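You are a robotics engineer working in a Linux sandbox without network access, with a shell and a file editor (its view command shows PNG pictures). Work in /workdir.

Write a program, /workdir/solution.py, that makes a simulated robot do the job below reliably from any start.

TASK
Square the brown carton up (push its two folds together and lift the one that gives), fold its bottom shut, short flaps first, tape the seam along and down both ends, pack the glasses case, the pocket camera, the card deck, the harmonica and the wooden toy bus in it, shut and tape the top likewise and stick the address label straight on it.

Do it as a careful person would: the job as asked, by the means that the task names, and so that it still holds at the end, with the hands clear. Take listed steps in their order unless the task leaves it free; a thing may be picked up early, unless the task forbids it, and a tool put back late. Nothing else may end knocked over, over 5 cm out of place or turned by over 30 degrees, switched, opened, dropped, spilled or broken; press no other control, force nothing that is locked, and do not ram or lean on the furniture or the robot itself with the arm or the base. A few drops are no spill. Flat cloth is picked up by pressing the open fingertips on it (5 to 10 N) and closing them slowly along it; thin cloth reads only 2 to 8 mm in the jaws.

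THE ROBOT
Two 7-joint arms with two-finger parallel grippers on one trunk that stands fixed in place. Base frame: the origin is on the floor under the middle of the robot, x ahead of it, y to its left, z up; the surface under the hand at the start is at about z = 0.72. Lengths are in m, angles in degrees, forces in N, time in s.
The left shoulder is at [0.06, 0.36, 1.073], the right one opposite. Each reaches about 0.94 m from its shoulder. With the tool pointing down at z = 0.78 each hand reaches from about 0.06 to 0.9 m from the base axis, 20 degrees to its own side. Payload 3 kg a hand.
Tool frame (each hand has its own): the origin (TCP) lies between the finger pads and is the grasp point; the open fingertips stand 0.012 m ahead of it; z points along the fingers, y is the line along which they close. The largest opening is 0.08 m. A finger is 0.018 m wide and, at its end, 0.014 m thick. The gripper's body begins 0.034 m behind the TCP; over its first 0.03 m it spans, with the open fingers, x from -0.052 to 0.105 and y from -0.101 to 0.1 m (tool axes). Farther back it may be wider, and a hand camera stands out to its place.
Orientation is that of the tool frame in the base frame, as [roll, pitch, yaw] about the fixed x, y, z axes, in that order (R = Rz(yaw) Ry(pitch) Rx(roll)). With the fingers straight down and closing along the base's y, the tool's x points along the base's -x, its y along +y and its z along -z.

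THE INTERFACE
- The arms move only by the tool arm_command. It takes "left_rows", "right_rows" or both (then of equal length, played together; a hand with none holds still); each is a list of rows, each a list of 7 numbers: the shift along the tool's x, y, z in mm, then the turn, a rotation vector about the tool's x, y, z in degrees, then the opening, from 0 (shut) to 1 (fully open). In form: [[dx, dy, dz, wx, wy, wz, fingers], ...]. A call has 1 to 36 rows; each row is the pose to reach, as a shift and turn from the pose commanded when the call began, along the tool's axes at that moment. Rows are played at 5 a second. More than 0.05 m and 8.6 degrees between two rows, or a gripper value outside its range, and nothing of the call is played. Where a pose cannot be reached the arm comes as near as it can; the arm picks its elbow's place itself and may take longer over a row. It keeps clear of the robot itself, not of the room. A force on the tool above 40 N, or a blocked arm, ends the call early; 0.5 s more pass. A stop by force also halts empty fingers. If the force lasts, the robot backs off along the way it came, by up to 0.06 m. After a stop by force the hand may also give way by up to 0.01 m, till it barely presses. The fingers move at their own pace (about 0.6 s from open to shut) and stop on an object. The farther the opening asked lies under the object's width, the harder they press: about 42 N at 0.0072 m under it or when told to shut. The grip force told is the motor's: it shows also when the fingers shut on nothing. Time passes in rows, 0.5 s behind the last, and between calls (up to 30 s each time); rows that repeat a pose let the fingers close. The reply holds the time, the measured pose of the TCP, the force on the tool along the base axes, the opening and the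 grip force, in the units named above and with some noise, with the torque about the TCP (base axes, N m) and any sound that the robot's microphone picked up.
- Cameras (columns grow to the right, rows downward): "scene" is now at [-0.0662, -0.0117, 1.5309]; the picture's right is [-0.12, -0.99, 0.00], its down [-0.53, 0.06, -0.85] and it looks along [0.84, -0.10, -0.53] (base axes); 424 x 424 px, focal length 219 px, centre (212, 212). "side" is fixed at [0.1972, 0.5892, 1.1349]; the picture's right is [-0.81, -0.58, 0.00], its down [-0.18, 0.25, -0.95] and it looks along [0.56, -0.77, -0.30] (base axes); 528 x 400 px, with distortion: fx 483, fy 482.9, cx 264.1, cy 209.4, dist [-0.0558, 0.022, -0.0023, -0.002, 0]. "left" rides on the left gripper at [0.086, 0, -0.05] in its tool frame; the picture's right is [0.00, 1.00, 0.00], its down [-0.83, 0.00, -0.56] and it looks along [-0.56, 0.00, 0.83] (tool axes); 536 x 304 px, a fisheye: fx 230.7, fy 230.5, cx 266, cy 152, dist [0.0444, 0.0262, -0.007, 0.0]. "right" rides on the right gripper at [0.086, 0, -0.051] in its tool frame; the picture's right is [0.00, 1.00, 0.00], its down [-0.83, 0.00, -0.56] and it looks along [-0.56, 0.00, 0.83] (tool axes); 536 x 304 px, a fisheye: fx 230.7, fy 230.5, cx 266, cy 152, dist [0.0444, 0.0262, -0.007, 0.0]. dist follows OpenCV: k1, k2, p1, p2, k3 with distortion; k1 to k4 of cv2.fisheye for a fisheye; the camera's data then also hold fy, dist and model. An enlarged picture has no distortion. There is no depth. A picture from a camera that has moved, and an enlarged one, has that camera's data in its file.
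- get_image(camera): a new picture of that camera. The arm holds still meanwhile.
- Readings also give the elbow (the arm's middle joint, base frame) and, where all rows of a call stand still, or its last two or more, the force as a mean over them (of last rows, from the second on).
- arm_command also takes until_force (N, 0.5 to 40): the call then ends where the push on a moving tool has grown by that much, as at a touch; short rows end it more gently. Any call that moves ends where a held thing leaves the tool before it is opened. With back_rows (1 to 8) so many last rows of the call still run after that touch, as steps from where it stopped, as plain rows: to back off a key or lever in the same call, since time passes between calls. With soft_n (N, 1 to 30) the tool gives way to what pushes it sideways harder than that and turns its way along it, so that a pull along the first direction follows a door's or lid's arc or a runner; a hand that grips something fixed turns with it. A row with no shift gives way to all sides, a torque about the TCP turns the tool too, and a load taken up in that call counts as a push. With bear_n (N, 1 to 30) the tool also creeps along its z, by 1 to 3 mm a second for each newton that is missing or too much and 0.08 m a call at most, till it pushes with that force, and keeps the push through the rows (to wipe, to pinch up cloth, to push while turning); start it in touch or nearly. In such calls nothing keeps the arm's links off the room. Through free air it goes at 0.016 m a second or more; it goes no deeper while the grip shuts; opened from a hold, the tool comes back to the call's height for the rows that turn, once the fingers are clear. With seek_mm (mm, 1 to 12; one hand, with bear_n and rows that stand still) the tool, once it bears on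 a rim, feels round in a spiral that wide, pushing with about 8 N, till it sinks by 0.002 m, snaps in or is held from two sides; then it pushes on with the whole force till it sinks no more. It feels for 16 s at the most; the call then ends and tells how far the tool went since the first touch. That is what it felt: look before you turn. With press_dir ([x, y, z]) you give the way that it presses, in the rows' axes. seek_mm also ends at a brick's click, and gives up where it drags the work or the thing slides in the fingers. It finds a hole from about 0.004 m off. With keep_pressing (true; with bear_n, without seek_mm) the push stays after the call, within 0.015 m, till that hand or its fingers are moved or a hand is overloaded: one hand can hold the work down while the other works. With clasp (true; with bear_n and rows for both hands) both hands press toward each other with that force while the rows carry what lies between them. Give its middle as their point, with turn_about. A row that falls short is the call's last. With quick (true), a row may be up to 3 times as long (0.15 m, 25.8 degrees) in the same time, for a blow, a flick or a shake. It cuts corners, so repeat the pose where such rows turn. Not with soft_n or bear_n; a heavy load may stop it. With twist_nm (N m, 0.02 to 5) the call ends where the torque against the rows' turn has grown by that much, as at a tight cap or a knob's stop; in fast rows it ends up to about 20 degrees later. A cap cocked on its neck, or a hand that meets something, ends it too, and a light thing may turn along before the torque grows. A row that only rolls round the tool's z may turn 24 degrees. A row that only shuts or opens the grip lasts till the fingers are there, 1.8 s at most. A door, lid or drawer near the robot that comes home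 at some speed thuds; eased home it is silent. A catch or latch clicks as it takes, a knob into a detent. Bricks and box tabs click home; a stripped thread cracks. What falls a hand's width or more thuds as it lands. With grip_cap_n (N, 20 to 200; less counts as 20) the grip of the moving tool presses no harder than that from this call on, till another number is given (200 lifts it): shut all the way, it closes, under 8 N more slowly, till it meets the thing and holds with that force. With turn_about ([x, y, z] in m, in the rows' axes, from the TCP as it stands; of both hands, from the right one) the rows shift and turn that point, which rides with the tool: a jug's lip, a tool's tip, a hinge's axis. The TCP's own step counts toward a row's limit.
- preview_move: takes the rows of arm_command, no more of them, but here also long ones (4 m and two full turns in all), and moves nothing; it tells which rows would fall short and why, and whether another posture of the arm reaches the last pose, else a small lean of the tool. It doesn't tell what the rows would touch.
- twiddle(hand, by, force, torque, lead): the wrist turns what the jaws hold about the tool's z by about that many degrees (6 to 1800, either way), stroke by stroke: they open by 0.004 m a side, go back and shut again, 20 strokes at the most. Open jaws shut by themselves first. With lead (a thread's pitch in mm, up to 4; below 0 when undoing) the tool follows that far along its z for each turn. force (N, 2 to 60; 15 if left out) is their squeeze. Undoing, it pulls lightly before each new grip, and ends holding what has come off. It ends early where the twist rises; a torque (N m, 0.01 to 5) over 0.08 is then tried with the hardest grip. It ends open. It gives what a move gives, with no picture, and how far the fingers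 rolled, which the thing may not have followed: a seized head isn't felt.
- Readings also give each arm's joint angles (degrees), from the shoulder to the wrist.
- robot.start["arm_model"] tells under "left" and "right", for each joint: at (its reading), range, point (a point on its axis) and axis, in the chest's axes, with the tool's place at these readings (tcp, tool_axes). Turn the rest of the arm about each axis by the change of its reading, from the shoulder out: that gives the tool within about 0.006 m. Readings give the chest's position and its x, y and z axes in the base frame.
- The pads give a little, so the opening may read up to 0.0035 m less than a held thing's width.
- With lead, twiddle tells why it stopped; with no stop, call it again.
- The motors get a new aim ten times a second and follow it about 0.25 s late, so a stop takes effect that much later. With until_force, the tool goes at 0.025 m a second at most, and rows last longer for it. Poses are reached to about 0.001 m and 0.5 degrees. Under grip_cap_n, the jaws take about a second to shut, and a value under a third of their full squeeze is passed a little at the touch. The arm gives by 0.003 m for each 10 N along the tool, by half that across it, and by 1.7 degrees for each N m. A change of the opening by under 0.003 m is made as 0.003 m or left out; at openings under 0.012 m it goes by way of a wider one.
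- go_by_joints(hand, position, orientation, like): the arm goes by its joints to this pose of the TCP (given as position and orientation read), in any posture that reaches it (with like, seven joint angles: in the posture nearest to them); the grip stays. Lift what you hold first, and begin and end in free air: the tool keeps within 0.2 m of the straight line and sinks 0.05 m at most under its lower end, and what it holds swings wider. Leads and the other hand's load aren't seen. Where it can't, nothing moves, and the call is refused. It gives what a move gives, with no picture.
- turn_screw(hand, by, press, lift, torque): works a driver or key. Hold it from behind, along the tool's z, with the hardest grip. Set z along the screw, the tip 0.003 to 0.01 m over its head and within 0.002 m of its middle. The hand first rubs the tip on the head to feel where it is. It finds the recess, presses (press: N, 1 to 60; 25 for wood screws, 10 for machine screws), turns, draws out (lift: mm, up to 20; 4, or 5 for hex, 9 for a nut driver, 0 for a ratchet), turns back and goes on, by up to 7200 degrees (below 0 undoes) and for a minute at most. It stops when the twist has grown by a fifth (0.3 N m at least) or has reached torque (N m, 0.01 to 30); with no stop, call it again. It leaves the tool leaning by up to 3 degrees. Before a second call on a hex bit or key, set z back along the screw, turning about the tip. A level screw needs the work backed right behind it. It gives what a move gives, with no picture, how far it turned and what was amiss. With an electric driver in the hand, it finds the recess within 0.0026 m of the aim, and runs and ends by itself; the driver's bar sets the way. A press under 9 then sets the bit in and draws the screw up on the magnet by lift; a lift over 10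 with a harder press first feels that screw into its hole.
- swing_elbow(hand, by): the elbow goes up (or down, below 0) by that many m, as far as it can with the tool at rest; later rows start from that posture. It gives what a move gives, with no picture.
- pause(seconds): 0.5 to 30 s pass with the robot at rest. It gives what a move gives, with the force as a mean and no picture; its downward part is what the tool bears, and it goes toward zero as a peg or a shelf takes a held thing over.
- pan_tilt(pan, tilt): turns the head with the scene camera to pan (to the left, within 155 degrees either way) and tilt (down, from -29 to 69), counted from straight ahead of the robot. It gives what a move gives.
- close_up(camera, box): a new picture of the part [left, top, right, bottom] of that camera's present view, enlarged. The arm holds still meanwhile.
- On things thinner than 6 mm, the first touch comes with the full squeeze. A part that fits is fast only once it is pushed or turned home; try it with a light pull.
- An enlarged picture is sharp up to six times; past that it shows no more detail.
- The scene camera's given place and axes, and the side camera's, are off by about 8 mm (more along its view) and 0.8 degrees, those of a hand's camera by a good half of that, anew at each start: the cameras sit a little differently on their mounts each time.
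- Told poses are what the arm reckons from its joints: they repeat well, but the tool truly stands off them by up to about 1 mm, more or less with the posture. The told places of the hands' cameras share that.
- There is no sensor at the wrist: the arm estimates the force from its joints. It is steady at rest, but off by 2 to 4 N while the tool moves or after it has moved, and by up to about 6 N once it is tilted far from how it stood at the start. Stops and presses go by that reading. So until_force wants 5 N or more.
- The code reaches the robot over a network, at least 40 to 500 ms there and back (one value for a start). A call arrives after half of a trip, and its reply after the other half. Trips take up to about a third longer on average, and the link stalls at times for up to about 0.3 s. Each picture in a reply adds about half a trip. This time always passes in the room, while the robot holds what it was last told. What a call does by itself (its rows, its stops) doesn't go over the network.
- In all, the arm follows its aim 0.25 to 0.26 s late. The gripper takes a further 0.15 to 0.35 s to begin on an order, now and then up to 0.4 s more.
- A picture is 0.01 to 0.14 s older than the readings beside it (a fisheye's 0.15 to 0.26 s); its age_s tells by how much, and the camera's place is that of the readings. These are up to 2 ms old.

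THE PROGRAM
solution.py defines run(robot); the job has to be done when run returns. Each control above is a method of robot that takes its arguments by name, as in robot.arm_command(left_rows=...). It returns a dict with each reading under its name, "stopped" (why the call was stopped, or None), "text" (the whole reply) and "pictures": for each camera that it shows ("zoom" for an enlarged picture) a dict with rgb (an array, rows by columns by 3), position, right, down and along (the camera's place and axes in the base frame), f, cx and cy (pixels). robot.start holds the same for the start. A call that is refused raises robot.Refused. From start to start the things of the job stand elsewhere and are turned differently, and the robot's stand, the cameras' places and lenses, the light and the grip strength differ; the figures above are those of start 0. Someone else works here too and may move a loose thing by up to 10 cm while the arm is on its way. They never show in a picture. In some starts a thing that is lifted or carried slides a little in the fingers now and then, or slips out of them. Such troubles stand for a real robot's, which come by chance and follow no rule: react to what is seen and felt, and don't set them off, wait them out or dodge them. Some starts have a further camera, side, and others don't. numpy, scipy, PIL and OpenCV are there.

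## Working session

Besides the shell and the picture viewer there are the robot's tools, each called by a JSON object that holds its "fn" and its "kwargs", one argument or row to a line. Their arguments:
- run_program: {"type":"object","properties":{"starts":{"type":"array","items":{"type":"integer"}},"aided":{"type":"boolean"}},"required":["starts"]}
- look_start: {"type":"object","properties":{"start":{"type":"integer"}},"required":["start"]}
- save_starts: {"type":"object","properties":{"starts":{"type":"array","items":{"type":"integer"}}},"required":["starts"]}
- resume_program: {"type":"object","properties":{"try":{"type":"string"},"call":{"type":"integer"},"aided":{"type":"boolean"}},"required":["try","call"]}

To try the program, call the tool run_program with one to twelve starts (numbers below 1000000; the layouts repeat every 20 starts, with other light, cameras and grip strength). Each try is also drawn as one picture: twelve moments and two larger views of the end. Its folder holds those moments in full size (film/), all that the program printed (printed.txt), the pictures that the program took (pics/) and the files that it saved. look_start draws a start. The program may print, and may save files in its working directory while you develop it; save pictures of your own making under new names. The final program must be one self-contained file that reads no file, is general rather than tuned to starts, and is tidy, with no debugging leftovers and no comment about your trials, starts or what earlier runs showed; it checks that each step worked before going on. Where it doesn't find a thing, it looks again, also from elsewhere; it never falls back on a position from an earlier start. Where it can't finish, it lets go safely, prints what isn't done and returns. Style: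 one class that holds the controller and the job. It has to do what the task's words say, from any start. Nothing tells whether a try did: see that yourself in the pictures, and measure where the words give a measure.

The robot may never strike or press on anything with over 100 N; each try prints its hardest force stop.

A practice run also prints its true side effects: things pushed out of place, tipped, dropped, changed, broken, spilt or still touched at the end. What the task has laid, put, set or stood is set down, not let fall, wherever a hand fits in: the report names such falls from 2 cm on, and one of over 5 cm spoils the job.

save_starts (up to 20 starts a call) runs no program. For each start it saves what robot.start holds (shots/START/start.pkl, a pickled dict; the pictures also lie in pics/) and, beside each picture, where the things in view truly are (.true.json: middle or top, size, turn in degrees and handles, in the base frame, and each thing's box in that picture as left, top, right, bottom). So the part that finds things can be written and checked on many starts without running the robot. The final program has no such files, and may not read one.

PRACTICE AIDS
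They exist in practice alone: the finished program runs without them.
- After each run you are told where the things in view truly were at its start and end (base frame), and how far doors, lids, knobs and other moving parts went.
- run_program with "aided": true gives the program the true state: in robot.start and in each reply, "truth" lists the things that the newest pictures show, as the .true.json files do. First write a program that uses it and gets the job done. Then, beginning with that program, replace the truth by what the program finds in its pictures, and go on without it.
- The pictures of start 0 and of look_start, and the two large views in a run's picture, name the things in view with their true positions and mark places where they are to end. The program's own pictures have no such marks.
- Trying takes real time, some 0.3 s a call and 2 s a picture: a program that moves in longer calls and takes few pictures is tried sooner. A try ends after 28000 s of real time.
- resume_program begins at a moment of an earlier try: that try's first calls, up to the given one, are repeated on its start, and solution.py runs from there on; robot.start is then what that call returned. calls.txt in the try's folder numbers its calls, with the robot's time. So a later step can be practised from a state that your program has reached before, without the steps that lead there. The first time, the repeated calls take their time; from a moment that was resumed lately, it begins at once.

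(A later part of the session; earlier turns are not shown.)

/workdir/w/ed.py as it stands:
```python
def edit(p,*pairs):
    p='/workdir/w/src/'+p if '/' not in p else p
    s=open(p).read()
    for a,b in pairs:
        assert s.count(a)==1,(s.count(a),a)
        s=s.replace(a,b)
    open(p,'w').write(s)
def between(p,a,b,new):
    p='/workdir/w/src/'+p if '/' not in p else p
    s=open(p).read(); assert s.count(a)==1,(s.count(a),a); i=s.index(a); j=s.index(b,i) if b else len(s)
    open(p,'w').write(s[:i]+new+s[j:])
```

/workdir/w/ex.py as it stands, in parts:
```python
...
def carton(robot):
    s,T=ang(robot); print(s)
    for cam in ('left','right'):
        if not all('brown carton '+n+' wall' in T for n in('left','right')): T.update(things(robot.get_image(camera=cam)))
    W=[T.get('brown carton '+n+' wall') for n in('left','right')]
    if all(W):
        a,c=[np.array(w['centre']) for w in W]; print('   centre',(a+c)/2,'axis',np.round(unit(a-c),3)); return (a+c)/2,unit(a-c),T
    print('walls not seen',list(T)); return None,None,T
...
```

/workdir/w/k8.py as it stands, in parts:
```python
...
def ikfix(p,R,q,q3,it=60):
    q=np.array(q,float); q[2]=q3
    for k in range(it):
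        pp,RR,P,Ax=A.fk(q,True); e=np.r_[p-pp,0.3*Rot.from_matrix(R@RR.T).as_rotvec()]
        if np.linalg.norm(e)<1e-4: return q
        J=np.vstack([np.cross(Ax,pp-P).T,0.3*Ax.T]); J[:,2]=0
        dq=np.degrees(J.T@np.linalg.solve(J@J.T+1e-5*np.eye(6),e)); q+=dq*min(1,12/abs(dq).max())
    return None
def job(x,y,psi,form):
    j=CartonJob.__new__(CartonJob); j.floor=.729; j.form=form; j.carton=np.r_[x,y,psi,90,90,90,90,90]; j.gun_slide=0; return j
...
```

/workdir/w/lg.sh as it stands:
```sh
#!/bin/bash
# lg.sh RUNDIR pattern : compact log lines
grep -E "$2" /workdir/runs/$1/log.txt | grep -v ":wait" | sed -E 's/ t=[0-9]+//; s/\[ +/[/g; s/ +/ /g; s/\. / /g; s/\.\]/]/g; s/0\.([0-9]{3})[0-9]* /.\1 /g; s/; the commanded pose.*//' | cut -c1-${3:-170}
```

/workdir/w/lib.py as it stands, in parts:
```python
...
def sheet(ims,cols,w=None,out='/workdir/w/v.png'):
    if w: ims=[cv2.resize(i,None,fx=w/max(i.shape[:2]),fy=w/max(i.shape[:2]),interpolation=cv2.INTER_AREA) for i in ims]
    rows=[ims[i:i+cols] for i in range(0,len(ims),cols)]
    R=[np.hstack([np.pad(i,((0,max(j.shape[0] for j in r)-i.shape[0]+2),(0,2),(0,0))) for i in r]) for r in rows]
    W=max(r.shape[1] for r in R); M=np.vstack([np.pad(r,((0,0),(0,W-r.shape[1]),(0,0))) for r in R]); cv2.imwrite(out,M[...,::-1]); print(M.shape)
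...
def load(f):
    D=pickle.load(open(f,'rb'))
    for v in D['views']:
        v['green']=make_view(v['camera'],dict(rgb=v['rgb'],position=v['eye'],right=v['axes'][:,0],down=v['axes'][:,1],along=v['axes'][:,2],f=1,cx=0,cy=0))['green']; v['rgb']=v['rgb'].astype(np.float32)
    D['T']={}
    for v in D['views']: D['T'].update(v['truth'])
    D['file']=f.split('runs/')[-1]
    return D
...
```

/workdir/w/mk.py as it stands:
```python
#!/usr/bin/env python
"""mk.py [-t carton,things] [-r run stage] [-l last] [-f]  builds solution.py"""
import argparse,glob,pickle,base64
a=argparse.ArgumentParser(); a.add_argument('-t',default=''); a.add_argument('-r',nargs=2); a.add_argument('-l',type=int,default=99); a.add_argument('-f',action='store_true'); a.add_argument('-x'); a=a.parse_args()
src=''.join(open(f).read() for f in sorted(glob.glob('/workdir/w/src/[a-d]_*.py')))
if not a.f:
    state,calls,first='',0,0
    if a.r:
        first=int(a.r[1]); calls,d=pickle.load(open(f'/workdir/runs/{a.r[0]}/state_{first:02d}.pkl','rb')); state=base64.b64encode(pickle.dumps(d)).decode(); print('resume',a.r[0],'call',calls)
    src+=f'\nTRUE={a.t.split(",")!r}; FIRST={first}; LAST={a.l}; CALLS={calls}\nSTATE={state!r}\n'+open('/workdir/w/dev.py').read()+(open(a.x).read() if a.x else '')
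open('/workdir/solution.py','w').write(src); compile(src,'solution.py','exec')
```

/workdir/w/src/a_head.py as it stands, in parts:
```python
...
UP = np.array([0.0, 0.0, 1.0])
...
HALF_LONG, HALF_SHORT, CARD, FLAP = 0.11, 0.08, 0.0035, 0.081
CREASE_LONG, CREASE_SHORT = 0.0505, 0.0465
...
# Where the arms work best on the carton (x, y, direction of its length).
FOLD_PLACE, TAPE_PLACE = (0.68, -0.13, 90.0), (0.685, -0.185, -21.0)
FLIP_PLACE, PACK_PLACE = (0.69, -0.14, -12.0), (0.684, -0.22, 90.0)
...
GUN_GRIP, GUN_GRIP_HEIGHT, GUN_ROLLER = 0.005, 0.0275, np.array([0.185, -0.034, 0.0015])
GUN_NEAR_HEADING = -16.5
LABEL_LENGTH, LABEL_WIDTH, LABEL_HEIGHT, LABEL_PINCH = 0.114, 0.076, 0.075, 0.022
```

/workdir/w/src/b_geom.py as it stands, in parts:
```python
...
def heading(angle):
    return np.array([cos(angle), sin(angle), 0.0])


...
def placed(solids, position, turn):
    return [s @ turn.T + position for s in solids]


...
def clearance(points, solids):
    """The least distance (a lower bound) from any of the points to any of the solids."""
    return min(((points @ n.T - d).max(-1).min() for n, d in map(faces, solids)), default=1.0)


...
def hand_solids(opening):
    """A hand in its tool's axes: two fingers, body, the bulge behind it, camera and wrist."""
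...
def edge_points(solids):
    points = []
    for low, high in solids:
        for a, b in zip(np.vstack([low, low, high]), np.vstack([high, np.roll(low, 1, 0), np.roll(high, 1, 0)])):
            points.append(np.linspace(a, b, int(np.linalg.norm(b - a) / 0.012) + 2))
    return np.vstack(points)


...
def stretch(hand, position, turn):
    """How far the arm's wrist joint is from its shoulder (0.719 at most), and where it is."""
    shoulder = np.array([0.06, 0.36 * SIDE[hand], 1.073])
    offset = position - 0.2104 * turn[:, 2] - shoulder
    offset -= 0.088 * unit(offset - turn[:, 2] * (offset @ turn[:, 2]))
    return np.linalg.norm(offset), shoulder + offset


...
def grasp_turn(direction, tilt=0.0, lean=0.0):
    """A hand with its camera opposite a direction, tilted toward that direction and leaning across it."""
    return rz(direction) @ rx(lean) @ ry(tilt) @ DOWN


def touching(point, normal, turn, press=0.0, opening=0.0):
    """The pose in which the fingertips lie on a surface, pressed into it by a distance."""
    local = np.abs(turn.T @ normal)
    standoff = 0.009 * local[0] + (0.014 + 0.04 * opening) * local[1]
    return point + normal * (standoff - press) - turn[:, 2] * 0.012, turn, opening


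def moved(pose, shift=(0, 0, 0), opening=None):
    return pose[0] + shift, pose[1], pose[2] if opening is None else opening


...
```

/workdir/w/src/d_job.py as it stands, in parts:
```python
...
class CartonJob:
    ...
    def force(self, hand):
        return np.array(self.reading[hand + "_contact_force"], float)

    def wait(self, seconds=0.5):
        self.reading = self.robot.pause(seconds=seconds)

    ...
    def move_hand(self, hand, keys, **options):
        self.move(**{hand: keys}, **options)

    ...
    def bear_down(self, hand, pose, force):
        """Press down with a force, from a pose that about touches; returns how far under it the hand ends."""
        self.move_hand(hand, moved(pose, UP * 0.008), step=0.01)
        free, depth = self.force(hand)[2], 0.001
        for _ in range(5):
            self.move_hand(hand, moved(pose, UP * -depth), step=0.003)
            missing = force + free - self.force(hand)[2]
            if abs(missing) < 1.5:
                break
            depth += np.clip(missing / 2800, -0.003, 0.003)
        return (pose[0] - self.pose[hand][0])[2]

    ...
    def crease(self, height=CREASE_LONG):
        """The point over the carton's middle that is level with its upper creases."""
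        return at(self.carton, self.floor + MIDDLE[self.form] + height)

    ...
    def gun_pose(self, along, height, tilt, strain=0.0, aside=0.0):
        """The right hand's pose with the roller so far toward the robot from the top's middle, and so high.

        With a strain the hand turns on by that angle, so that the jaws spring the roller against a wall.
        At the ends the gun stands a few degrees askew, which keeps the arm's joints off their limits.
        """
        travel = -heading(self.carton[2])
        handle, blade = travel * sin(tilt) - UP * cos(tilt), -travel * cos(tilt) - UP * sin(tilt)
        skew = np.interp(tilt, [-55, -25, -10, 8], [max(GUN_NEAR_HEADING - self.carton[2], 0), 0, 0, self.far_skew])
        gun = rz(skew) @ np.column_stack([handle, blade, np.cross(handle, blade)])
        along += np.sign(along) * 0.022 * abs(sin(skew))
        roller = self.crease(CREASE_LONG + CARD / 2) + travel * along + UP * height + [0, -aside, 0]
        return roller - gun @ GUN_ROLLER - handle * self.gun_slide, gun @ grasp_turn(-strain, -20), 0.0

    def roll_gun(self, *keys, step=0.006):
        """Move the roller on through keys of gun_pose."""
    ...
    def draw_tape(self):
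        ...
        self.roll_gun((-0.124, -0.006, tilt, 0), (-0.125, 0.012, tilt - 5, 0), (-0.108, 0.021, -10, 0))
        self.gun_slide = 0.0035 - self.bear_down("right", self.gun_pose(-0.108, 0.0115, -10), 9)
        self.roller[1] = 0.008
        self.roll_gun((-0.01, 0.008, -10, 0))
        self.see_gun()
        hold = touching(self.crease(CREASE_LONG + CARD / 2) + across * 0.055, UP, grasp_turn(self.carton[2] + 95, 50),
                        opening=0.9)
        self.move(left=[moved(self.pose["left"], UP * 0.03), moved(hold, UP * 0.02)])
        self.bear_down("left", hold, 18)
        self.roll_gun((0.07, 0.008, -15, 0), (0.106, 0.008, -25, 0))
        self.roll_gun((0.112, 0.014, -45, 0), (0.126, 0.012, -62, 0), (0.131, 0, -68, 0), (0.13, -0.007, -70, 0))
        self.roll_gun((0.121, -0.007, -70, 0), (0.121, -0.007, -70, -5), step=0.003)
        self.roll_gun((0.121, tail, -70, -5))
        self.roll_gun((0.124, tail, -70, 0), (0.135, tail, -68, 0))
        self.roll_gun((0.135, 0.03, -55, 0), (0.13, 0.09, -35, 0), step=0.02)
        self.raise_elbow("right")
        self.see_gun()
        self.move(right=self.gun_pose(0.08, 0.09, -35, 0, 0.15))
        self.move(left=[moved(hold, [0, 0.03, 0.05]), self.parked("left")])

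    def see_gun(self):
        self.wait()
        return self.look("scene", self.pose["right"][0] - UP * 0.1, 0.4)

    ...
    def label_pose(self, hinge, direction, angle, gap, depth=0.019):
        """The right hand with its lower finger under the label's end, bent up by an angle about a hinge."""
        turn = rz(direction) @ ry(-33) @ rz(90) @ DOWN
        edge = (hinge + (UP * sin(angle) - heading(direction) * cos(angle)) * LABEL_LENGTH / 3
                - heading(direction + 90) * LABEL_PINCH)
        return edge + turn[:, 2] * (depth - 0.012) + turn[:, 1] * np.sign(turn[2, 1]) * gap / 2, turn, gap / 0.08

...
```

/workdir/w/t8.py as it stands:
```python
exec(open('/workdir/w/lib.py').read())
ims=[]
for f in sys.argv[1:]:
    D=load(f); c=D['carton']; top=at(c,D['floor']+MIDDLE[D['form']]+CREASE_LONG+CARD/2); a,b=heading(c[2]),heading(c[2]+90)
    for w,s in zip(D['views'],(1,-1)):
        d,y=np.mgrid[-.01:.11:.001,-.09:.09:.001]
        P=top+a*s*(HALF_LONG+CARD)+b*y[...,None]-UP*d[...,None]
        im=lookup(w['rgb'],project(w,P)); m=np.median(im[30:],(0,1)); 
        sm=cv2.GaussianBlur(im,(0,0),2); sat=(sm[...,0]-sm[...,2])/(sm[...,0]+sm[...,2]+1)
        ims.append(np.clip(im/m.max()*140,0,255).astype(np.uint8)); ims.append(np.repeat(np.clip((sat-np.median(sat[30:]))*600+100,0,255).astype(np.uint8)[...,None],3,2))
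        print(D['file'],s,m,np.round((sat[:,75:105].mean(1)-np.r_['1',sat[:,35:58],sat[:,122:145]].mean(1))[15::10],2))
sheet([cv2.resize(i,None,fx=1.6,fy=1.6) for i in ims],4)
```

{"fn": "resume_program", "kwargs": {
  "try": "076_start17",
  "call": 104,
  "aided": true
}}

```text
start 17: the program ran to its end; ended at 346 s after 95 calls; force stops 0; side effects: none; picture: runs/078_start17/film.png
truly, at the start (base frame, m): brown carton middle [0.709, -0.138, 0.731], turned -90.0 degrees; glasses case middle [0.876, 0.091, 0.746], turned -90.0 degrees; brown carton inside top [0.665, -0.138, 0.812], turned -90.0 degrees; pocket camera middle [0.776, 0.166, 0.743], turned -90.0 degrees; card deck middle [0.775, 0.045, 0.738], turned -90.0 degrees; harmonica middle [0.666, 0.092, 0.739], turned -90.0 degrees; wooden toy bus middle [0.697, -0.493, 0.746], turned -90.0 degrees; address label middle [0.827, -0.504, 0.804], turned -90.0 degrees; brown carton back bottom flap middle [0.617, -0.297, 0.74], turned to 0.0 degrees (shut 90.0, open 0.0); brown carton back wall middle [0.708, -0.298, 0.74], turned to 178.0 degrees (shut 90.0, open 0.0); brown carton front bottom flap middle [0.618, -0.138, 0.731], turned to 0.0 degrees (shut 90.0, open 0.0); brown carton left bottom flap middle [0.622, -0.107, 0.737], turned to 0.0 degrees (shut 90.0, open 0.0); green work board middle [0.739, -0.238, 0.724], turned -90.0 degrees; brown carton left wall middle [0.71, -0.108, 0.737], turned to 2.0 degrees (shut 90.0, open 0.0); brown carton back top flap middle [0.8, -0.299, 0.74], turned to 0.0 degrees (shut 90.0, open 0.0); brown carton front top flap middle [0.801, -0.139, 0.731], turned to 0.0 degrees (shut 90.0, open 0.0)
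truly, at the end (base frame, m): brown carton middle [0.682, -0.259, 0.86], turned -19.0 degrees; glasses case middle [0.876, 0.091, 0.746], turned -90.0 degrees; brown carton inside top [0.709, -0.182, 0.905], turned -19.0 degrees; pocket camera middle [0.776, 0.166, 0.743], turned -90.0 degrees; card deck middle [0.776, 0.045, 0.738], turned -90.0 degrees; harmonica middle [0.666, 0.092, 0.739], turned -90.0 degrees; wooden toy bus middle [0.697, -0.493, 0.746], turned -90.0 degrees; address label middle [0.827, -0.504, 0.804], turned -90.0 degrees; brown carton right bottom flap middle [0.773, -0.205, 0.907], turned to 90.0 degrees (shut 90.0, open 0.0); brown carton front bottom flap middle [0.695, -0.22, 0.911], turned to 90.2 degrees (shut 90.0, open 0.0); brown carton right wall middle [0.812, -0.217, 0.86], turned to 91.7 degrees (shut 90.0, open 0.0); brown carton back bottom flap middle [0.718, -0.141, 0.911], turned to 90.3 degrees (shut 90.0, open 0.0); brown carton left bottom flap middle [0.64, -0.156, 0.907], turned to 90.0 degrees (shut 90.0, open 0.0); brown carton right top flap middle [0.812, -0.217, 0.773], turned to 0.0 degrees (shut 90.0, open 0.0); brown carton back wall middle [0.731, -0.103, 0.86], turned to 88.3 degrees (shut 90.0, open 0.0); brown carton front top flap middle [0.682, -0.258, 0.769], turned to 1.0 degrees (shut 90.0, open 0.0)
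truly, parts that move: brown carton back bottom flap turns from 90 (shut) to 0 (open) degrees: 0 at the start, 0 to 90.3 on the way, 90.3 at the end; brown carton back wall turns from 90 (shut) to 0 (open) degrees: 178 at the start, 46 to 178 on the way, 88.3 at the end; brown carton front bottom flap turns from 90 (shut) to 0 (open) degrees: 0 at the start, -2.7 to 90.3 on the way, 90.2 at the end; brown carton left bottom flap turns from 90 (shut) to 0 (open) degrees: 0 at the start, 0 to 145.1 on the way, 90 at the end; brown carton left wall turns from 90 (shut) to 0 (open) degrees: 2 at the start, 2 to 134 on the way, 91.7 at the end; brown carton back top flap turns from 90 (shut) to 0 (open) degrees: 0 at the start, -1.4 to 1.5 on the way, 0.5 at the end; brown carton front top flap turns from 90 (shut) to 0 (open) degrees: 0 at the start, 0 to 4 on the way, 1 at the end; top bedroom chest drawer slides from 0 (shut) to 313 (open) mm: 0 at the start, 0 to 0 on the way, 0 at the end
The carton is packed, taped and labelled.
```

```bash
cd /workdir && R=$(ls -d runs/*_start17 | tail -1); grep -E "key|truth|gun in" $R/log.txt | sed -E 's/\[ +/[/g; s/ +/ /g' | cut -c1-150; grep "true carton" runs/076_start17/log.txt | sed -n 6p; python - <<E
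exec(open('/workdir/w/lib.py').read())
F=sorted(glob.glob('$R/v*_x.pkl')); print(len(F))
ims=[cv2.resize((255*(load(f)['views'][0]['rgb']/255)**.6).astype(np.uint8),(330,330),interpolation=cv2.INTER_AREA) for f in F[1:9]]
sheet(ims,4)
E
```

```text
 gun in hand [42. 17. 2.] slide 0.0000
 gun in hand [43. 18. 2.] slide -0.0015
 key (0.112, 0.014, -45, 0) dev [0.4 0.4 0.3] F [-3.9 -0.7 -2.2] L [-1.1 2.2 17.6] gap 0.022 T [-0.26 0.35 -0.52]
 key (0.126, 0.012, -62, 0) dev [-0.1 0. 0.1] F [-3.8 0.1 -2.6] L [-1.3 2.3 16.9] gap 0.022 T [-0.26 0.45 -0.57]
 key (0.131, 0, -68, 0) dev [0.3 -0.7 0.6] F [-5.1 0.2 -1.5] L [-1.2 2.3 16.9] gap 0.022 T [-0.47 0.39 -0.51]
 truth tape gun [0.478, -0.084, 1.014] yaw -25.0 tilt 89 [0.898, 1.13]
 truth brown carton [0.673, -0.25, 0.86] yaw -22.0 tilt 90 [0.81, 0.911]
 key (0.13, -0.007, -70, 0) dev [0.4 0.4 0.4] F [-4.2 0.3 -1.2] L [-1.4 2.3 17. ] gap 0.022 T [-0.47 0.46 -0.63]
 truth tape gun [0.476, -0.082, 1.003] yaw -25.0 tilt 89 [0.891, 1.114]
 truth brown carton [0.673, -0.25, 0.86] yaw -22.0 tilt 90 [0.81, 0.911]
 key (0.121, -0.007, -70, 0) dev [-3.1 0.1 -0.1] F [-12.3 -0.1 -0.7] L [-1.3 2.3 16.8] gap 0.022 T [-0.46 1.12 -0.57]
 truth tape gun [0.482, -0.084, 1.0] yaw -25.0 tilt 89 [0.885, 1.116]
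 truth brown carton [0.674, -0.251, 0.86] yaw -22.0 tilt 90 [0.81, 0.911]
 key (0.121, -0.007, -70, -5) dev [-1.9 -0.2 -0.5] F [-9.1 -0.6 -1.9] L [-1.4 2.3 16.8] gap 0.023 T [-0.47 0.95 -0.61]
 truth tape gun [0.482, -0.086, 1.002] yaw -26.0 tilt 90 [0.891, 1.113]
 truth brown carton [0.681, -0.259, 0.86] yaw -19.0 tilt 90 [0.81, 0.911]
 key (0.121, -0.015, -70, -5) dev [-1.7 -0.3 -0.1] F [-8.8 -0.4 -2.4] L [-1.5 2.2 16.9] gap 0.023 T [-0.33 0.74 -0.54]
 truth tape gun [0.482, -0.086, 0.994] yaw -25.0 tilt 90 [0.883, 1.105]
 truth brown carton [0.681, -0.259, 0.86] yaw -19.0 tilt 90 [0.81, 0.911]
 key (0.121, -0.023, -70, -5) dev [-1.7 -0.2 -0.1] F [-8.3 0.5 -2.3] L [-1.4 2.1 16.9] gap 0.023 T [-0.28 0.82 -0.37]
 truth tape gun [0.482, -0.086, 0.986] yaw -25.0 tilt 90 [0.876, 1.097]
 truth brown carton [0.682, -0.259, 0.86] yaw -19.0 tilt 90 [0.81, 0.911]
 key (0.121, -0.031, -70, -5) dev [-1.9 0.2 0.6] F [-7.7 -0.2 -2. ] L [-1.4 2.1 16.9] gap 0.023 T [-0.55 0.71 -0.44]
 truth tape gun [0.482, -0.085, 0.979] yaw -25.0 tilt 90 [0.868, 1.09]
 truth brown carton [0.682, -0.259, 0.86] yaw -19.0 tilt 90 [0.81, 0.911]
 key (0.121, -0.04, -70, -5) dev [-1.4 -0.1 -0. ] F [-7.7 -0.8 -2.1] L [-1.6 2. 16.8] gap 0.023 T [-0.36 0.77 -0.44]
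 truth tape gun [0.482, -0.086, 0.97] yaw -25.0 tilt 90 [0.859, 1.08]
 truth brown carton [0.682, -0.259, 0.86] yaw -19.0 tilt 90 [0.81, 0.911]
 key (0.121, -0.05, -70, -5) dev [-1.5 0.1 0.1] F [-7.6 -0.1 -1.8] L [-1.6 2. 16.8] gap 0.023 T [-0.35 0.85 -0.46]
 truth tape gun [0.482, -0.086, 0.96] yaw -25.0 tilt 90 [0.849, 1.07]
 truth brown carton [0.682, -0.259, 0.86] yaw -19.0 tilt 90 [0.81, 0.911]
 key (0.124, -0.05, -70, 0) dev [0.6 -0. 0.2] F [-3.6 0. -1.9] L [-1.5 2.4 17. ] gap 0.023 T [-0.44 0.46 -0.5 ]
 truth tape gun [0.481, -0.085, 0.956] yaw -25.0 tilt 90 [0.837, 1.076]
 truth brown carton [0.682, -0.259, 0.86] yaw -19.0 tilt 90 [0.81, 0.911]
 key (0.135, -0.05, -68, 0) dev [0. -0.3 0.1] F [-3.9 0.8 -1.5] L [-1.4 2.4 16.9] gap 0.023 T [-0.23 0.48 -0.65]
 truth tape gun [0.474, -0.082, 0.96] yaw -25.0 tilt 90 [0.837, 1.083]
 truth brown carton [0.682, -0.259, 0.86] yaw -19.0 tilt 90 [0.81, 0.911]
 gun in hand [44. 16. 2.] slide -0.0015
   true carton inverted [  0.7025  -0.1745 -22.3244  91.8916  90.3     90.1     90.3     90.    ]
11
(664, 1328, 3)
```

View /workdir/w/v.png

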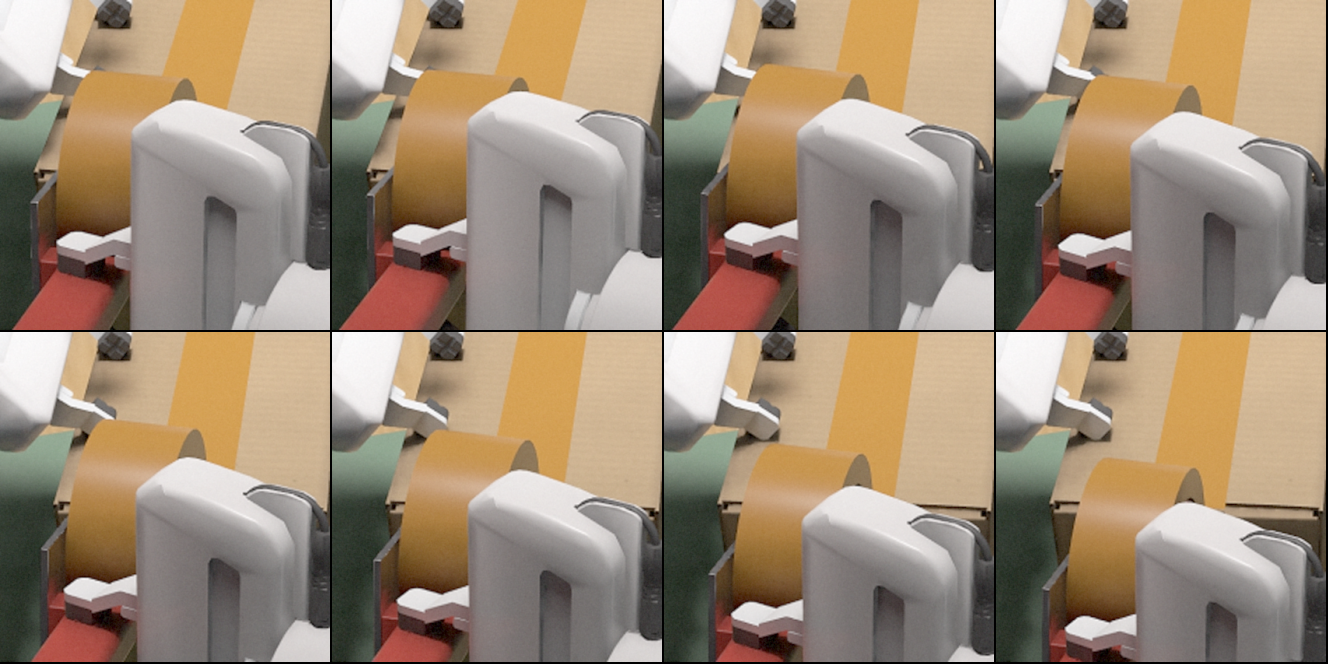

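```bash
cd /workdir && cat > /tmp/e.py <<'E'
exec(open('/workdir/w/ed.py').read())
edit('a_head.py',('(0.685, -0.185, -21.0)','(0.688, -0.187, -22.5)'),('GUN_NEAR_HEADING = -16.5','GUN_NEAR_HEADING = -18.0'))
edit('d_job.py',('max(GUN_NEAR_HEADING - self.carton[2], 0)','max(GUN_NEAR_HEADING - self.carton[2], 1.5)'),
('''        for _ in range(5):
            self.move_hand(hand, moved(pose, UP * -depth), step=0.003)
            missing = force + free - self.force(hand)[2]
            if abs(missing) < 1.5:
                break
            depth += np.clip(missing / 2800, -0.003, 0.003)
''','''        for _ in range(7):
            self.move_hand(hand, moved(pose, UP * -depth), step=0.003)
            missing = force + free - self.force(hand)[2]
            if abs(missing) < 1.5:
                break
            depth += np.clip(missing / 2300, -0.004, 0.004)
'''),
('self.bear_down("left", hold, 18)','self.bear_down("left", hold, 23)'),
('''        self.roll_gun((0.121, -0.007, -70, 0), (0.121, -0.007, -70, -5), step=0.003)
        self.roll_gun((0.121, tail, -70, -5))
''','''        self.roll_down(tail)
'''),
('''    def see_gun(self):''','''    def roll_down(self, tail):
        """Roll down the near end with enough force to lay the tape, and too little to shift the carton."""
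        def key(height, push):
            return 0.1255 - min(push, 0.006), height, -70, -max(push - 0.006, 0) / 0.0016

        self.wait()
        free, push = self.force("right"), 0.001
        for height in np.linspace(-0.007, tail, 4):
            for _ in range(4):
                self.roll_gun(key(height, push), step=0.004)
                missing = 7 - (free - self.force("right")) @ heading(self.carton[2])
                if abs(missing) < 1 or missing > 0 and push >= 0.013:
                    break
                push = min(push + np.clip(missing / 2000, -0.003, 0.003), 0.013)

    def see_gun(self):'''))
E
python /tmp/e.py; cd w; python - <<'E'
exec(open('/workdir/w/k8.py').read().split("if __name__")[0])
for x,y,psi,f in[(.686,-.194,-19.5,'inverted'),(.688,-.189,-23,'upright'),(.68,-.2,-16,'inverted'),(.695,-.18,-27,'upright'),(.695,-.2,-16,'upright')]:
    j=job(x,y,psi,f); j.far_skew=-5
    Q=np.array([ikfix(*j.gun_pose(*key)[:2],[13,-14,21,160,150,55,-56],15) for key in[(.131,0,-68,0),(.1195,-.007,-70,-4),(.124,-.05,-70,0),(.135,-.05,-68,0)]])
    print(x,y,psi,Q[:,3].max().round(),Q[:,4].max().round(),'far %.3f'%stretch('right',*j.gun_pose(-.135,-.05,20,3)[:2])[0],j.gun_pose(.135,-.05,-68)[0])
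E
cd ..; python w/mk.py -t carton,things -r 076_start17 4
```

```text
0.686 -0.194 -19.5 168.0 152.0 far 0.707 [ 0.4076 -0.0982  0.9636]
0.688 -0.189 -23 165.0 153.0 far 0.696 [ 0.4114 -0.085   0.8843]
0.68 -0.2 -16 171.0 143.0 far 0.716 [ 0.3963 -0.1214  0.9636]
0.695 -0.18 -27 162.0 155.0 far 0.684 [ 0.4211 -0.0667  0.8843]
0.695 -0.2 -16 167.0 140.0 far 0.733 [ 0.4113 -0.1214  0.8843]
resume 076_start17 call 76
```

{"fn": "resume_program", "kwargs": {
  "try": "076_start17",
  "call": 76,
  "aided": true
}}

```text
start 17: the program ran to its end; ended at 1041 s after 462 calls; force stops 0; side effects: none; picture: runs/079_start17/film.png
truly, at the start (base frame, m): brown carton middle [0.709, -0.138, 0.731], turned -90.0 degrees; glasses case middle [0.876, 0.091, 0.746], turned -90.0 degrees; brown carton inside top [0.665, -0.138, 0.812], turned -90.0 degrees; pocket camera middle [0.776, 0.166, 0.743], turned -90.0 degrees; card deck middle [0.775, 0.045, 0.738], turned -90.0 degrees; harmonica middle [0.666, 0.092, 0.739], turned -90.0 degrees; wooden toy bus middle [0.697, -0.493, 0.746], turned -90.0 degrees; address label middle [0.827, -0.504, 0.804], turned -90.0 degrees; brown carton back bottom flap middle [0.617, -0.297, 0.74], turned to 0.0 degrees (shut 90.0, open 0.0); brown carton back wall middle [0.708, -0.298, 0.74], turned to 178.0 degrees (shut 90.0, open 0.0); brown carton front bottom flap middle [0.618, -0.138, 0.731], turned to 0.0 degrees (shut 90.0, open 0.0); brown carton left bottom flap middle [0.622, -0.107, 0.737], turned to 0.0 degrees (shut 90.0, open 0.0); green work board middle [0.739, -0.238, 0.724], turned -90.0 degrees; brown carton left wall middle [0.71, -0.108, 0.737], turned to 2.0 degrees (shut 90.0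, open 0.0); brown carton back top flap middle [0.8, -0.299, 0.74], turned to 0.0 degrees (shut 90.0, open 0.0); brown carton front top flap middle [0.801, -0.139, 0.731], turned to 0.0 degrees (shut 90.0, open 0.0)
truly, at the end (base frame, m): brown carton middle [0.657, -0.265, 0.781], turned 156.0 degrees; glasses case middle [0.693, -0.189, 0.749], turned 66.0 degrees; brown carton inside top [0.69, -0.19, 0.737], turned 156.0 degrees; pocket camera middle [0.619, -0.154, 0.75], turned -116.0 degrees; card deck middle [0.767, -0.221, 0.746], turned -115.0 degrees; harmonica middle [0.689, -0.187, 0.81], turned 64.0 degrees; wooden toy bus middle [0.693, -0.188, 0.783], turned 66.0 degrees; address label middle [0.686, -0.143, 0.834], turned -114.0 degrees; brown carton right top flap middle [0.626, -0.163, 0.828], turned to 90.0 degrees (shut 90.0, open 0.0); brown carton back top flap middle [0.709, -0.154, 0.832], turned to 90.3 degrees (shut 90.0, open 0.0); brown carton front top flap middle [0.673, -0.228, 0.832], turned to 90.2 degrees (shut 90.0, open 0.0); brown carton right wall middle [0.589, -0.146, 0.781], turned to 91.3 degrees (shut 90.0, open 0.0); brown carton back wall middle [0.726, -0.116, 0.781], turned to 88.7 degrees (shut 90.0, open 0.0); brown carton left top flap middle [0.757, -0.218, 0.828], turned to 90.0 degrees (shut 90.0, open 0.0); brown carton left wall middle [0.794, -0.235, 0.781], turned to 91.3 degrees (shut 90.0, open 0.0); brown carton back bottom flap middle [0.709, -0.154, 0.731], turned to 90.0 degrees (shut 90.0, open 0.0)
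truly, parts that move: brown carton back bottom flap turns from 90 (shut) to 0 (open) degrees: 0 at the start, 0 to 90.3 on the way, 90 at the end; brown carton back wall turns from 90 (shut) to 0 (open) degrees: 178 at the start, 46 to 178 on the way, 88.7 at the end; brown carton front bottom flap turns from 90 (shut) to 0 (open) degrees: 0 at the start, -2.7 to 90.3 on the way, 90 at the end; brown carton left bottom flap turns from 90 (shut) to 0 (open) degrees: 0 at the start, 0 to 145.1 on the way, 89.7 at the end; brown carton left wall turns from 90 (shut) to 0 (open) degrees: 2 at the start, 2 to 134 on the way, 91.3 at the end; brown carton back top flap turns from 90 (shut) to 0 (open) degrees: 0 at the start, -70.6 to 90.3 on the way, 90.3 at the end; brown carton front top flap turns from 90 (shut) to 0 (open) degrees: 0 at the start, -69.8 to 90.3 on the way, 90.2 at the end; top bedroom chest drawer slides from 0 (shut) to 313 (open) mm: 0 at the start, 0 to 0 on the way, 0 at the end
Gave up (left hand out of reach, approached as far as the arm can: row 24 (row 24: the arm is stretched; short by 0.038 m and 0.0 degrees)). Not done: stick the label on; take the hands away.
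```

```bash
cd /workdir && R=$(ls -d runs/*_start17 | tail -1); w/lg.sh ${R#runs/} "roll_gun|leant|Trying" 130 | sed -E 's/ T\[[^]]*\]//' | grep -E "p\[\.4|leant"; grep -E "true carton|truth label" $R/log.txt | sed -n '2,4p;9,14p' | sed -E 's/ +/ /g'; python w/t8.py $R/v*_tape.pkl >/dev/null; cp w/v.png /tmp/a.png; python - <<E
exec(open('/workdir/w/lib.py').read())
D=load(sorted(glob.glob('$R/v*_carton.pkl'))[-1]); a=cv2.imread('/tmp/a.png')[...,::-1]
sheet([a,np.hstack([cv2.resize(v['rgb'].astype(np.uint8),None,fx=260/v['rgb'].shape[0],fy=260/v['rgb'].shape[0],interpolation=cv2.INTER_AREA) for v in D['views']])],1)
E
```

```text
137 roll_gun |r p[.413 -.102 1.001 ] F[-4 3 -2] g.022 q10,-19,18,168,150,59,-51
139 roll_gun |r p[.417 -.104 1.0009] F[-7 4 -2] g.022 q10,-18,18,167,149,59,-50
140 roll_gun |r p[.418 -.104 0.9995] F[-9 5 -2] g.022 q9,-18,18,167,148,59,-50 ## heard: rip
141 roll_gun |r p[.418 -.104 0.9995] F[-9 5 -2] g.022 q9,-18,18,167,148,59,-50
142 roll_gun |r p[.418 -.104 1.0001] F[-10 6 -1] g.022 q9,-18,18,167,148,59,-49
143 roll_gun |r p[.419 -.104 0.9859] F[-10 5 -1] g.022 q9,-14,18,167,148,61,-52 ## heard: rip
144 roll_gun |r p[.419 -.104 0.9715] F[-10 4 -1] g.022 q8,-11,18,167,149,63,-55
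145 roll_gun |r p[.419 -.104 0.9567] F[-10 3 -1] g.022 q8,-7,17,166,149,66,-57 ## heard: rip
146 roll_gun |r p[.419 -.104 0.9568] F[-10 4 -2] g.022 q8,-7,17,166,149,65,-57
147 roll_gun |r p[.420 -.104 0.9564] F[-12 4 -2] g.022 q7,-7,17,166,149,65,-57
148 roll_gun |r p[.411 -.101 0.9623] F[-4 3 -2] g.022 q9,-10,18,167,151,64,-55
149 roll_gun |r p[.493 -.126 1.1733] F[-4 1 -3] g.022 q15,-29,6,148,105,38,25 ## heard: snap
484 roll_gun |r p[.417 -.085 0.9218] F[-4 1 -1] g.022 q12,2,15,164,153,70,-65
486 roll_gun |r p[.421 -.087 0.9219] F[-6 2 -3] g.022 q11,2,15,163,152,70,-64 ## heard: rip
487 roll_gun |r p[.422 -.088 0.9214] F[-9 4 -2] g.022 q11,2,14,163,151,70,-64
488 roll_gun |r p[.423 -.087 0.9214] F[-10 5 -2] g.022 q11,2,14,163,151,70,-64
489 roll_gun |r p[.423 -.088 0.9089] F[-9 4 -1] g.022 q11,5,14,163,151,71,-65 ## heard: rip
490 roll_gun |r p[.424 -.088 0.9087] F[-10 4 -1] g.022 q11,5,14,162,151,71,-65
491 roll_gun |r p[.423 -.087 0.8979] F[-9 4 -2] g.022 q11,8,14,162,151,73,-67
492 roll_gun |r p[.424 -.088 .898 ] F[-10 4 -2] g.022 q11,8,14,162,150,73,-67
493 roll_gun |r p[.424 -.088 0.8853] F[-10 4 -1] g.022 q11,11,13,161,150,75,-68 ## heard: rip
494 roll_gun |r p[.416 -.084 0.8915] F[-4 2 -2] g.022 q11,9,14,162,152,74,-67
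 true carton inverted [ 0.688 -0.199 -20.4659 91.1427 90.3 90. 90.3 90. ]
 true carton inverted [ 0.689 -0.198 -20.6158 91.2926 90.3 90.1 90.2 90.1 ]
 true carton upright [ 0.692 -0.1395 -10.5567 88.6322 -0.4 0. 0.9 -0. ]
 true carton upright [ 0.6875 -0.2205 91.7979 90. -35.1 0. -35.7 0.1 ]
 true carton upright [ 0.6875 -0.2205 91.7979 90. -35.1 0. -35.7 0.1 ]
 true carton upright [ 0.6875 -0.2205 91.7979 90. -35.1 0. -35.7 0.1 ]
 true carton upright [ 0.687 -0.22 91.5343 90. -35.1 88.1 -35.7 87. ]
 true carton upright [ 0.693 -0.188 154.5807 88.5411 -21.1 88. -35.6 86.9 ]
 true carton upright [ 0.6915 -0.19 -24. 89.0043 90.3 90.1 90.3 90.2 ]
(652, 1178, 3)
```

View /workdir/w/v.png

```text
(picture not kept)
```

```bash
cd /workdir; R=079_start17; awk '/^===== 19/,0' runs/$R/log.txt | grep -v ":wait" | sed -E 's/ t=[0-9]+//; s/\[ +/[/g; s/ +/ /g; s/ T\[[^]]*\]//' | grep -v back_off | tail -14 | cut -c1-170
```

```text
 true label [0.827 -0.504 0. ]
520 peel_label |r p[0.7778 -0.527 0.8509] F[-2. 0. 2.] g0.0400 q-23,42,12,104,12,2,-119
521 peel_label |r p[0.7777 -0.5269 0.8068] F[-2. 1. 1.] g0.0400 q-24,48,13,102,11,-1,-119
522 peel_label |r p[0.7894 -0.5261 0.807 ] F[-3. 2. 0.] g0.0400 q-22,49,12,99,11,0,-118
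523 peel_label |r p[0.7958 -0.5261 0.8354] F[-2. 2. 1.] g0.0126 q-21,46,10,99,13,3,-119
524 peel_label |r p[0.7904 -0.5269 0.8323] F[1. 1. 1.] g0.0004 q-22,46,11,100,13,2,-119
525 peel_label |r p[0.7897 -0.5265 0.8718] F[-1. 0. 2.] g0.0004 q-21,41,10,102,13,5,-118
526 peel_label |r p[0.7598 -0.5263 0.992 ] F[-2. 1. 0.] g0.0004 q-23,24,11,110,12,14,-116
527 lay_label |r p[0.6832 -0.1673 0.9699] F[-1. 0. 1.] g0.0004 q57,21,-40,120,-26,20,-21
529 get_image right
 truth label [0.711, -0.155, 0.921] yaw -108.0 tilt 65 [0.869, 0.974]
530 lay_label |r p[0.6833 -0.1669 0.9394] F[0. 0. 1.] g0.0004 q56,25,-39,120,-25,17,-20
531 lay_label |r p[0.6429 -0.1495 0.8615] F[-2. 0. 4.] g0.0004 q62,33,-42,125,-28,7,-9
532 lay_label |l p[0.7485 -0.1078 0.8931] F[1. 3. -2.] g0.0000 q8,88,58,29,6,70,83 ## left hand out of reach, approached as far as the arm can: row 24 (row 24: the arm is
```

```bash
cd /workdir/w && cat > k10.py <<'E'
exec(open('/workdir/w/k8.py').read().split("if __name__")[0])
for c in[(.6915,-.19,-24),(.69,-.145,-22),(.70,-.14,-15)]:
  j=job(*c,'upright'); along,across=heading(c[2]),heading(c[2]+90); print(c)
  for s,off,d,lean in[(-.025,.047,95,65),(-.035,.028,95,65),(-.035,.028,102,65),(-.035,.028,102,55),(-.035,.028,110,55),(-.035,.038,110,45),(-.035,.038,135,45)]:
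    centre=j.crease(CREASE_LONG+CARD/2)+along*s+across*.04
    R=j.label_pose(centre+along*LABEL_LENGTH/2+UP*.001-along*LABEL_LENGTH*2/3,c[2],57,0)
    L=touching(centre+along*off+across*(.022 if lean>45 else 0),UP,grasp_turn(c[2]+d,lean))
    cl=min(clearance(edge_points(placed(hand_solids(0),*a[:2])),placed(hand_solids(0),*b[:2])) for a,b in((L,R),(R,L)))
    print('  ',s,off,d,lean,'stretch %.3f %.3f clear %.3f'%(stretch('left',*L[:2])[0],stretch('left',L[0]+UP*.025,L[1])[0],cl),R[0])
E
python k10.py
```

```text
(0.6915, -0.19, -24)
   -0.025 0.047 95 65 stretch 0.730 0.726 clear 0.016 [ 0.6432 -0.1488  0.8605]
   -0.035 0.028 95 65 stretch 0.701 0.697 clear 0.012 [ 0.6341 -0.1447  0.8605]
   -0.035 0.028 102 65 stretch 0.679 0.675 clear 0.005 [ 0.6341 -0.1447  0.8605]
   -0.035 0.028 102 55 stretch 0.678 0.675 clear 0.001 [ 0.6341 -0.1447  0.8605]
   -0.035 0.028 110 55 stretch 0.658 0.654 clear -0.006 [ 0.6341 -0.1447  0.8605]
   -0.035 0.038 110 45 stretch 0.675 0.672 clear -0.022 [ 0.6341 -0.1447  0.8605]
   -0.035 0.038 135 45 stretch 0.637 0.633 clear -0.020 [ 0.6341 -0.1447  0.8605]
(0.69, -0.145, -22)
   -0.025 0.047 95 65 stretch 0.703 0.699 clear 0.016 [ 0.6403 -0.1055  0.8605]
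   -0.035 0.028 95 65 stretch 0.675 0.670 clear 0.012 [ 0.631  -0.1018  0.8605]
   -0.035 0.028 102 65 stretch 0.652 0.648 clear 0.005 [ 0.631  -0.1018  0.8605]
   -0.035 0.028 102 55 stretch 0.651 0.647 clear 0.001 [ 0.631  -0.1018  0.8605]
   -0.035 0.028 110 55 stretch 0.630 0.626 clear -0.006 [ 0.631  -0.1018  0.8605]
   -0.035 0.038 110 45 stretch 0.646 0.643 clear -0.022 [ 0.631  -0.1018  0.8605]
   -0.035 0.038 135 45 stretch 0.609 0.605 clear -0.020 [ 0.631  -0.1018  0.8605]
(0.7, -0.14, -15)
   -0.025 0.047 95 65 stretch 0.681 0.676 clear 0.016 [ 0.6458 -0.1069  0.8605]
   -0.035 0.028 95 65 stretch 0.652 0.648 clear 0.012 [ 0.6362 -0.1043  0.8605]
   -0.035 0.028 102 65 stretch 0.632 0.627 clear 0.005 [ 0.6362 -0.1043  0.8605]
   -0.035 0.028 102 55 stretch 0.633 0.629 clear 0.001 [ 0.6362 -0.1043  0.8605]
   -0.035 0.028 110 55 stretch 0.614 0.610 clear -0.006 [ 0.6362 -0.1043  0.8605]
   -0.035 0.038 110 45 stretch 0.635 0.631 clear -0.022 [ 0.6362 -0.1043  0.8605]
   -0.035 0.038 135 45 stretch 0.604 0.599 clear -0.021 [ 0.6362 -0.1043  0.8605]
```

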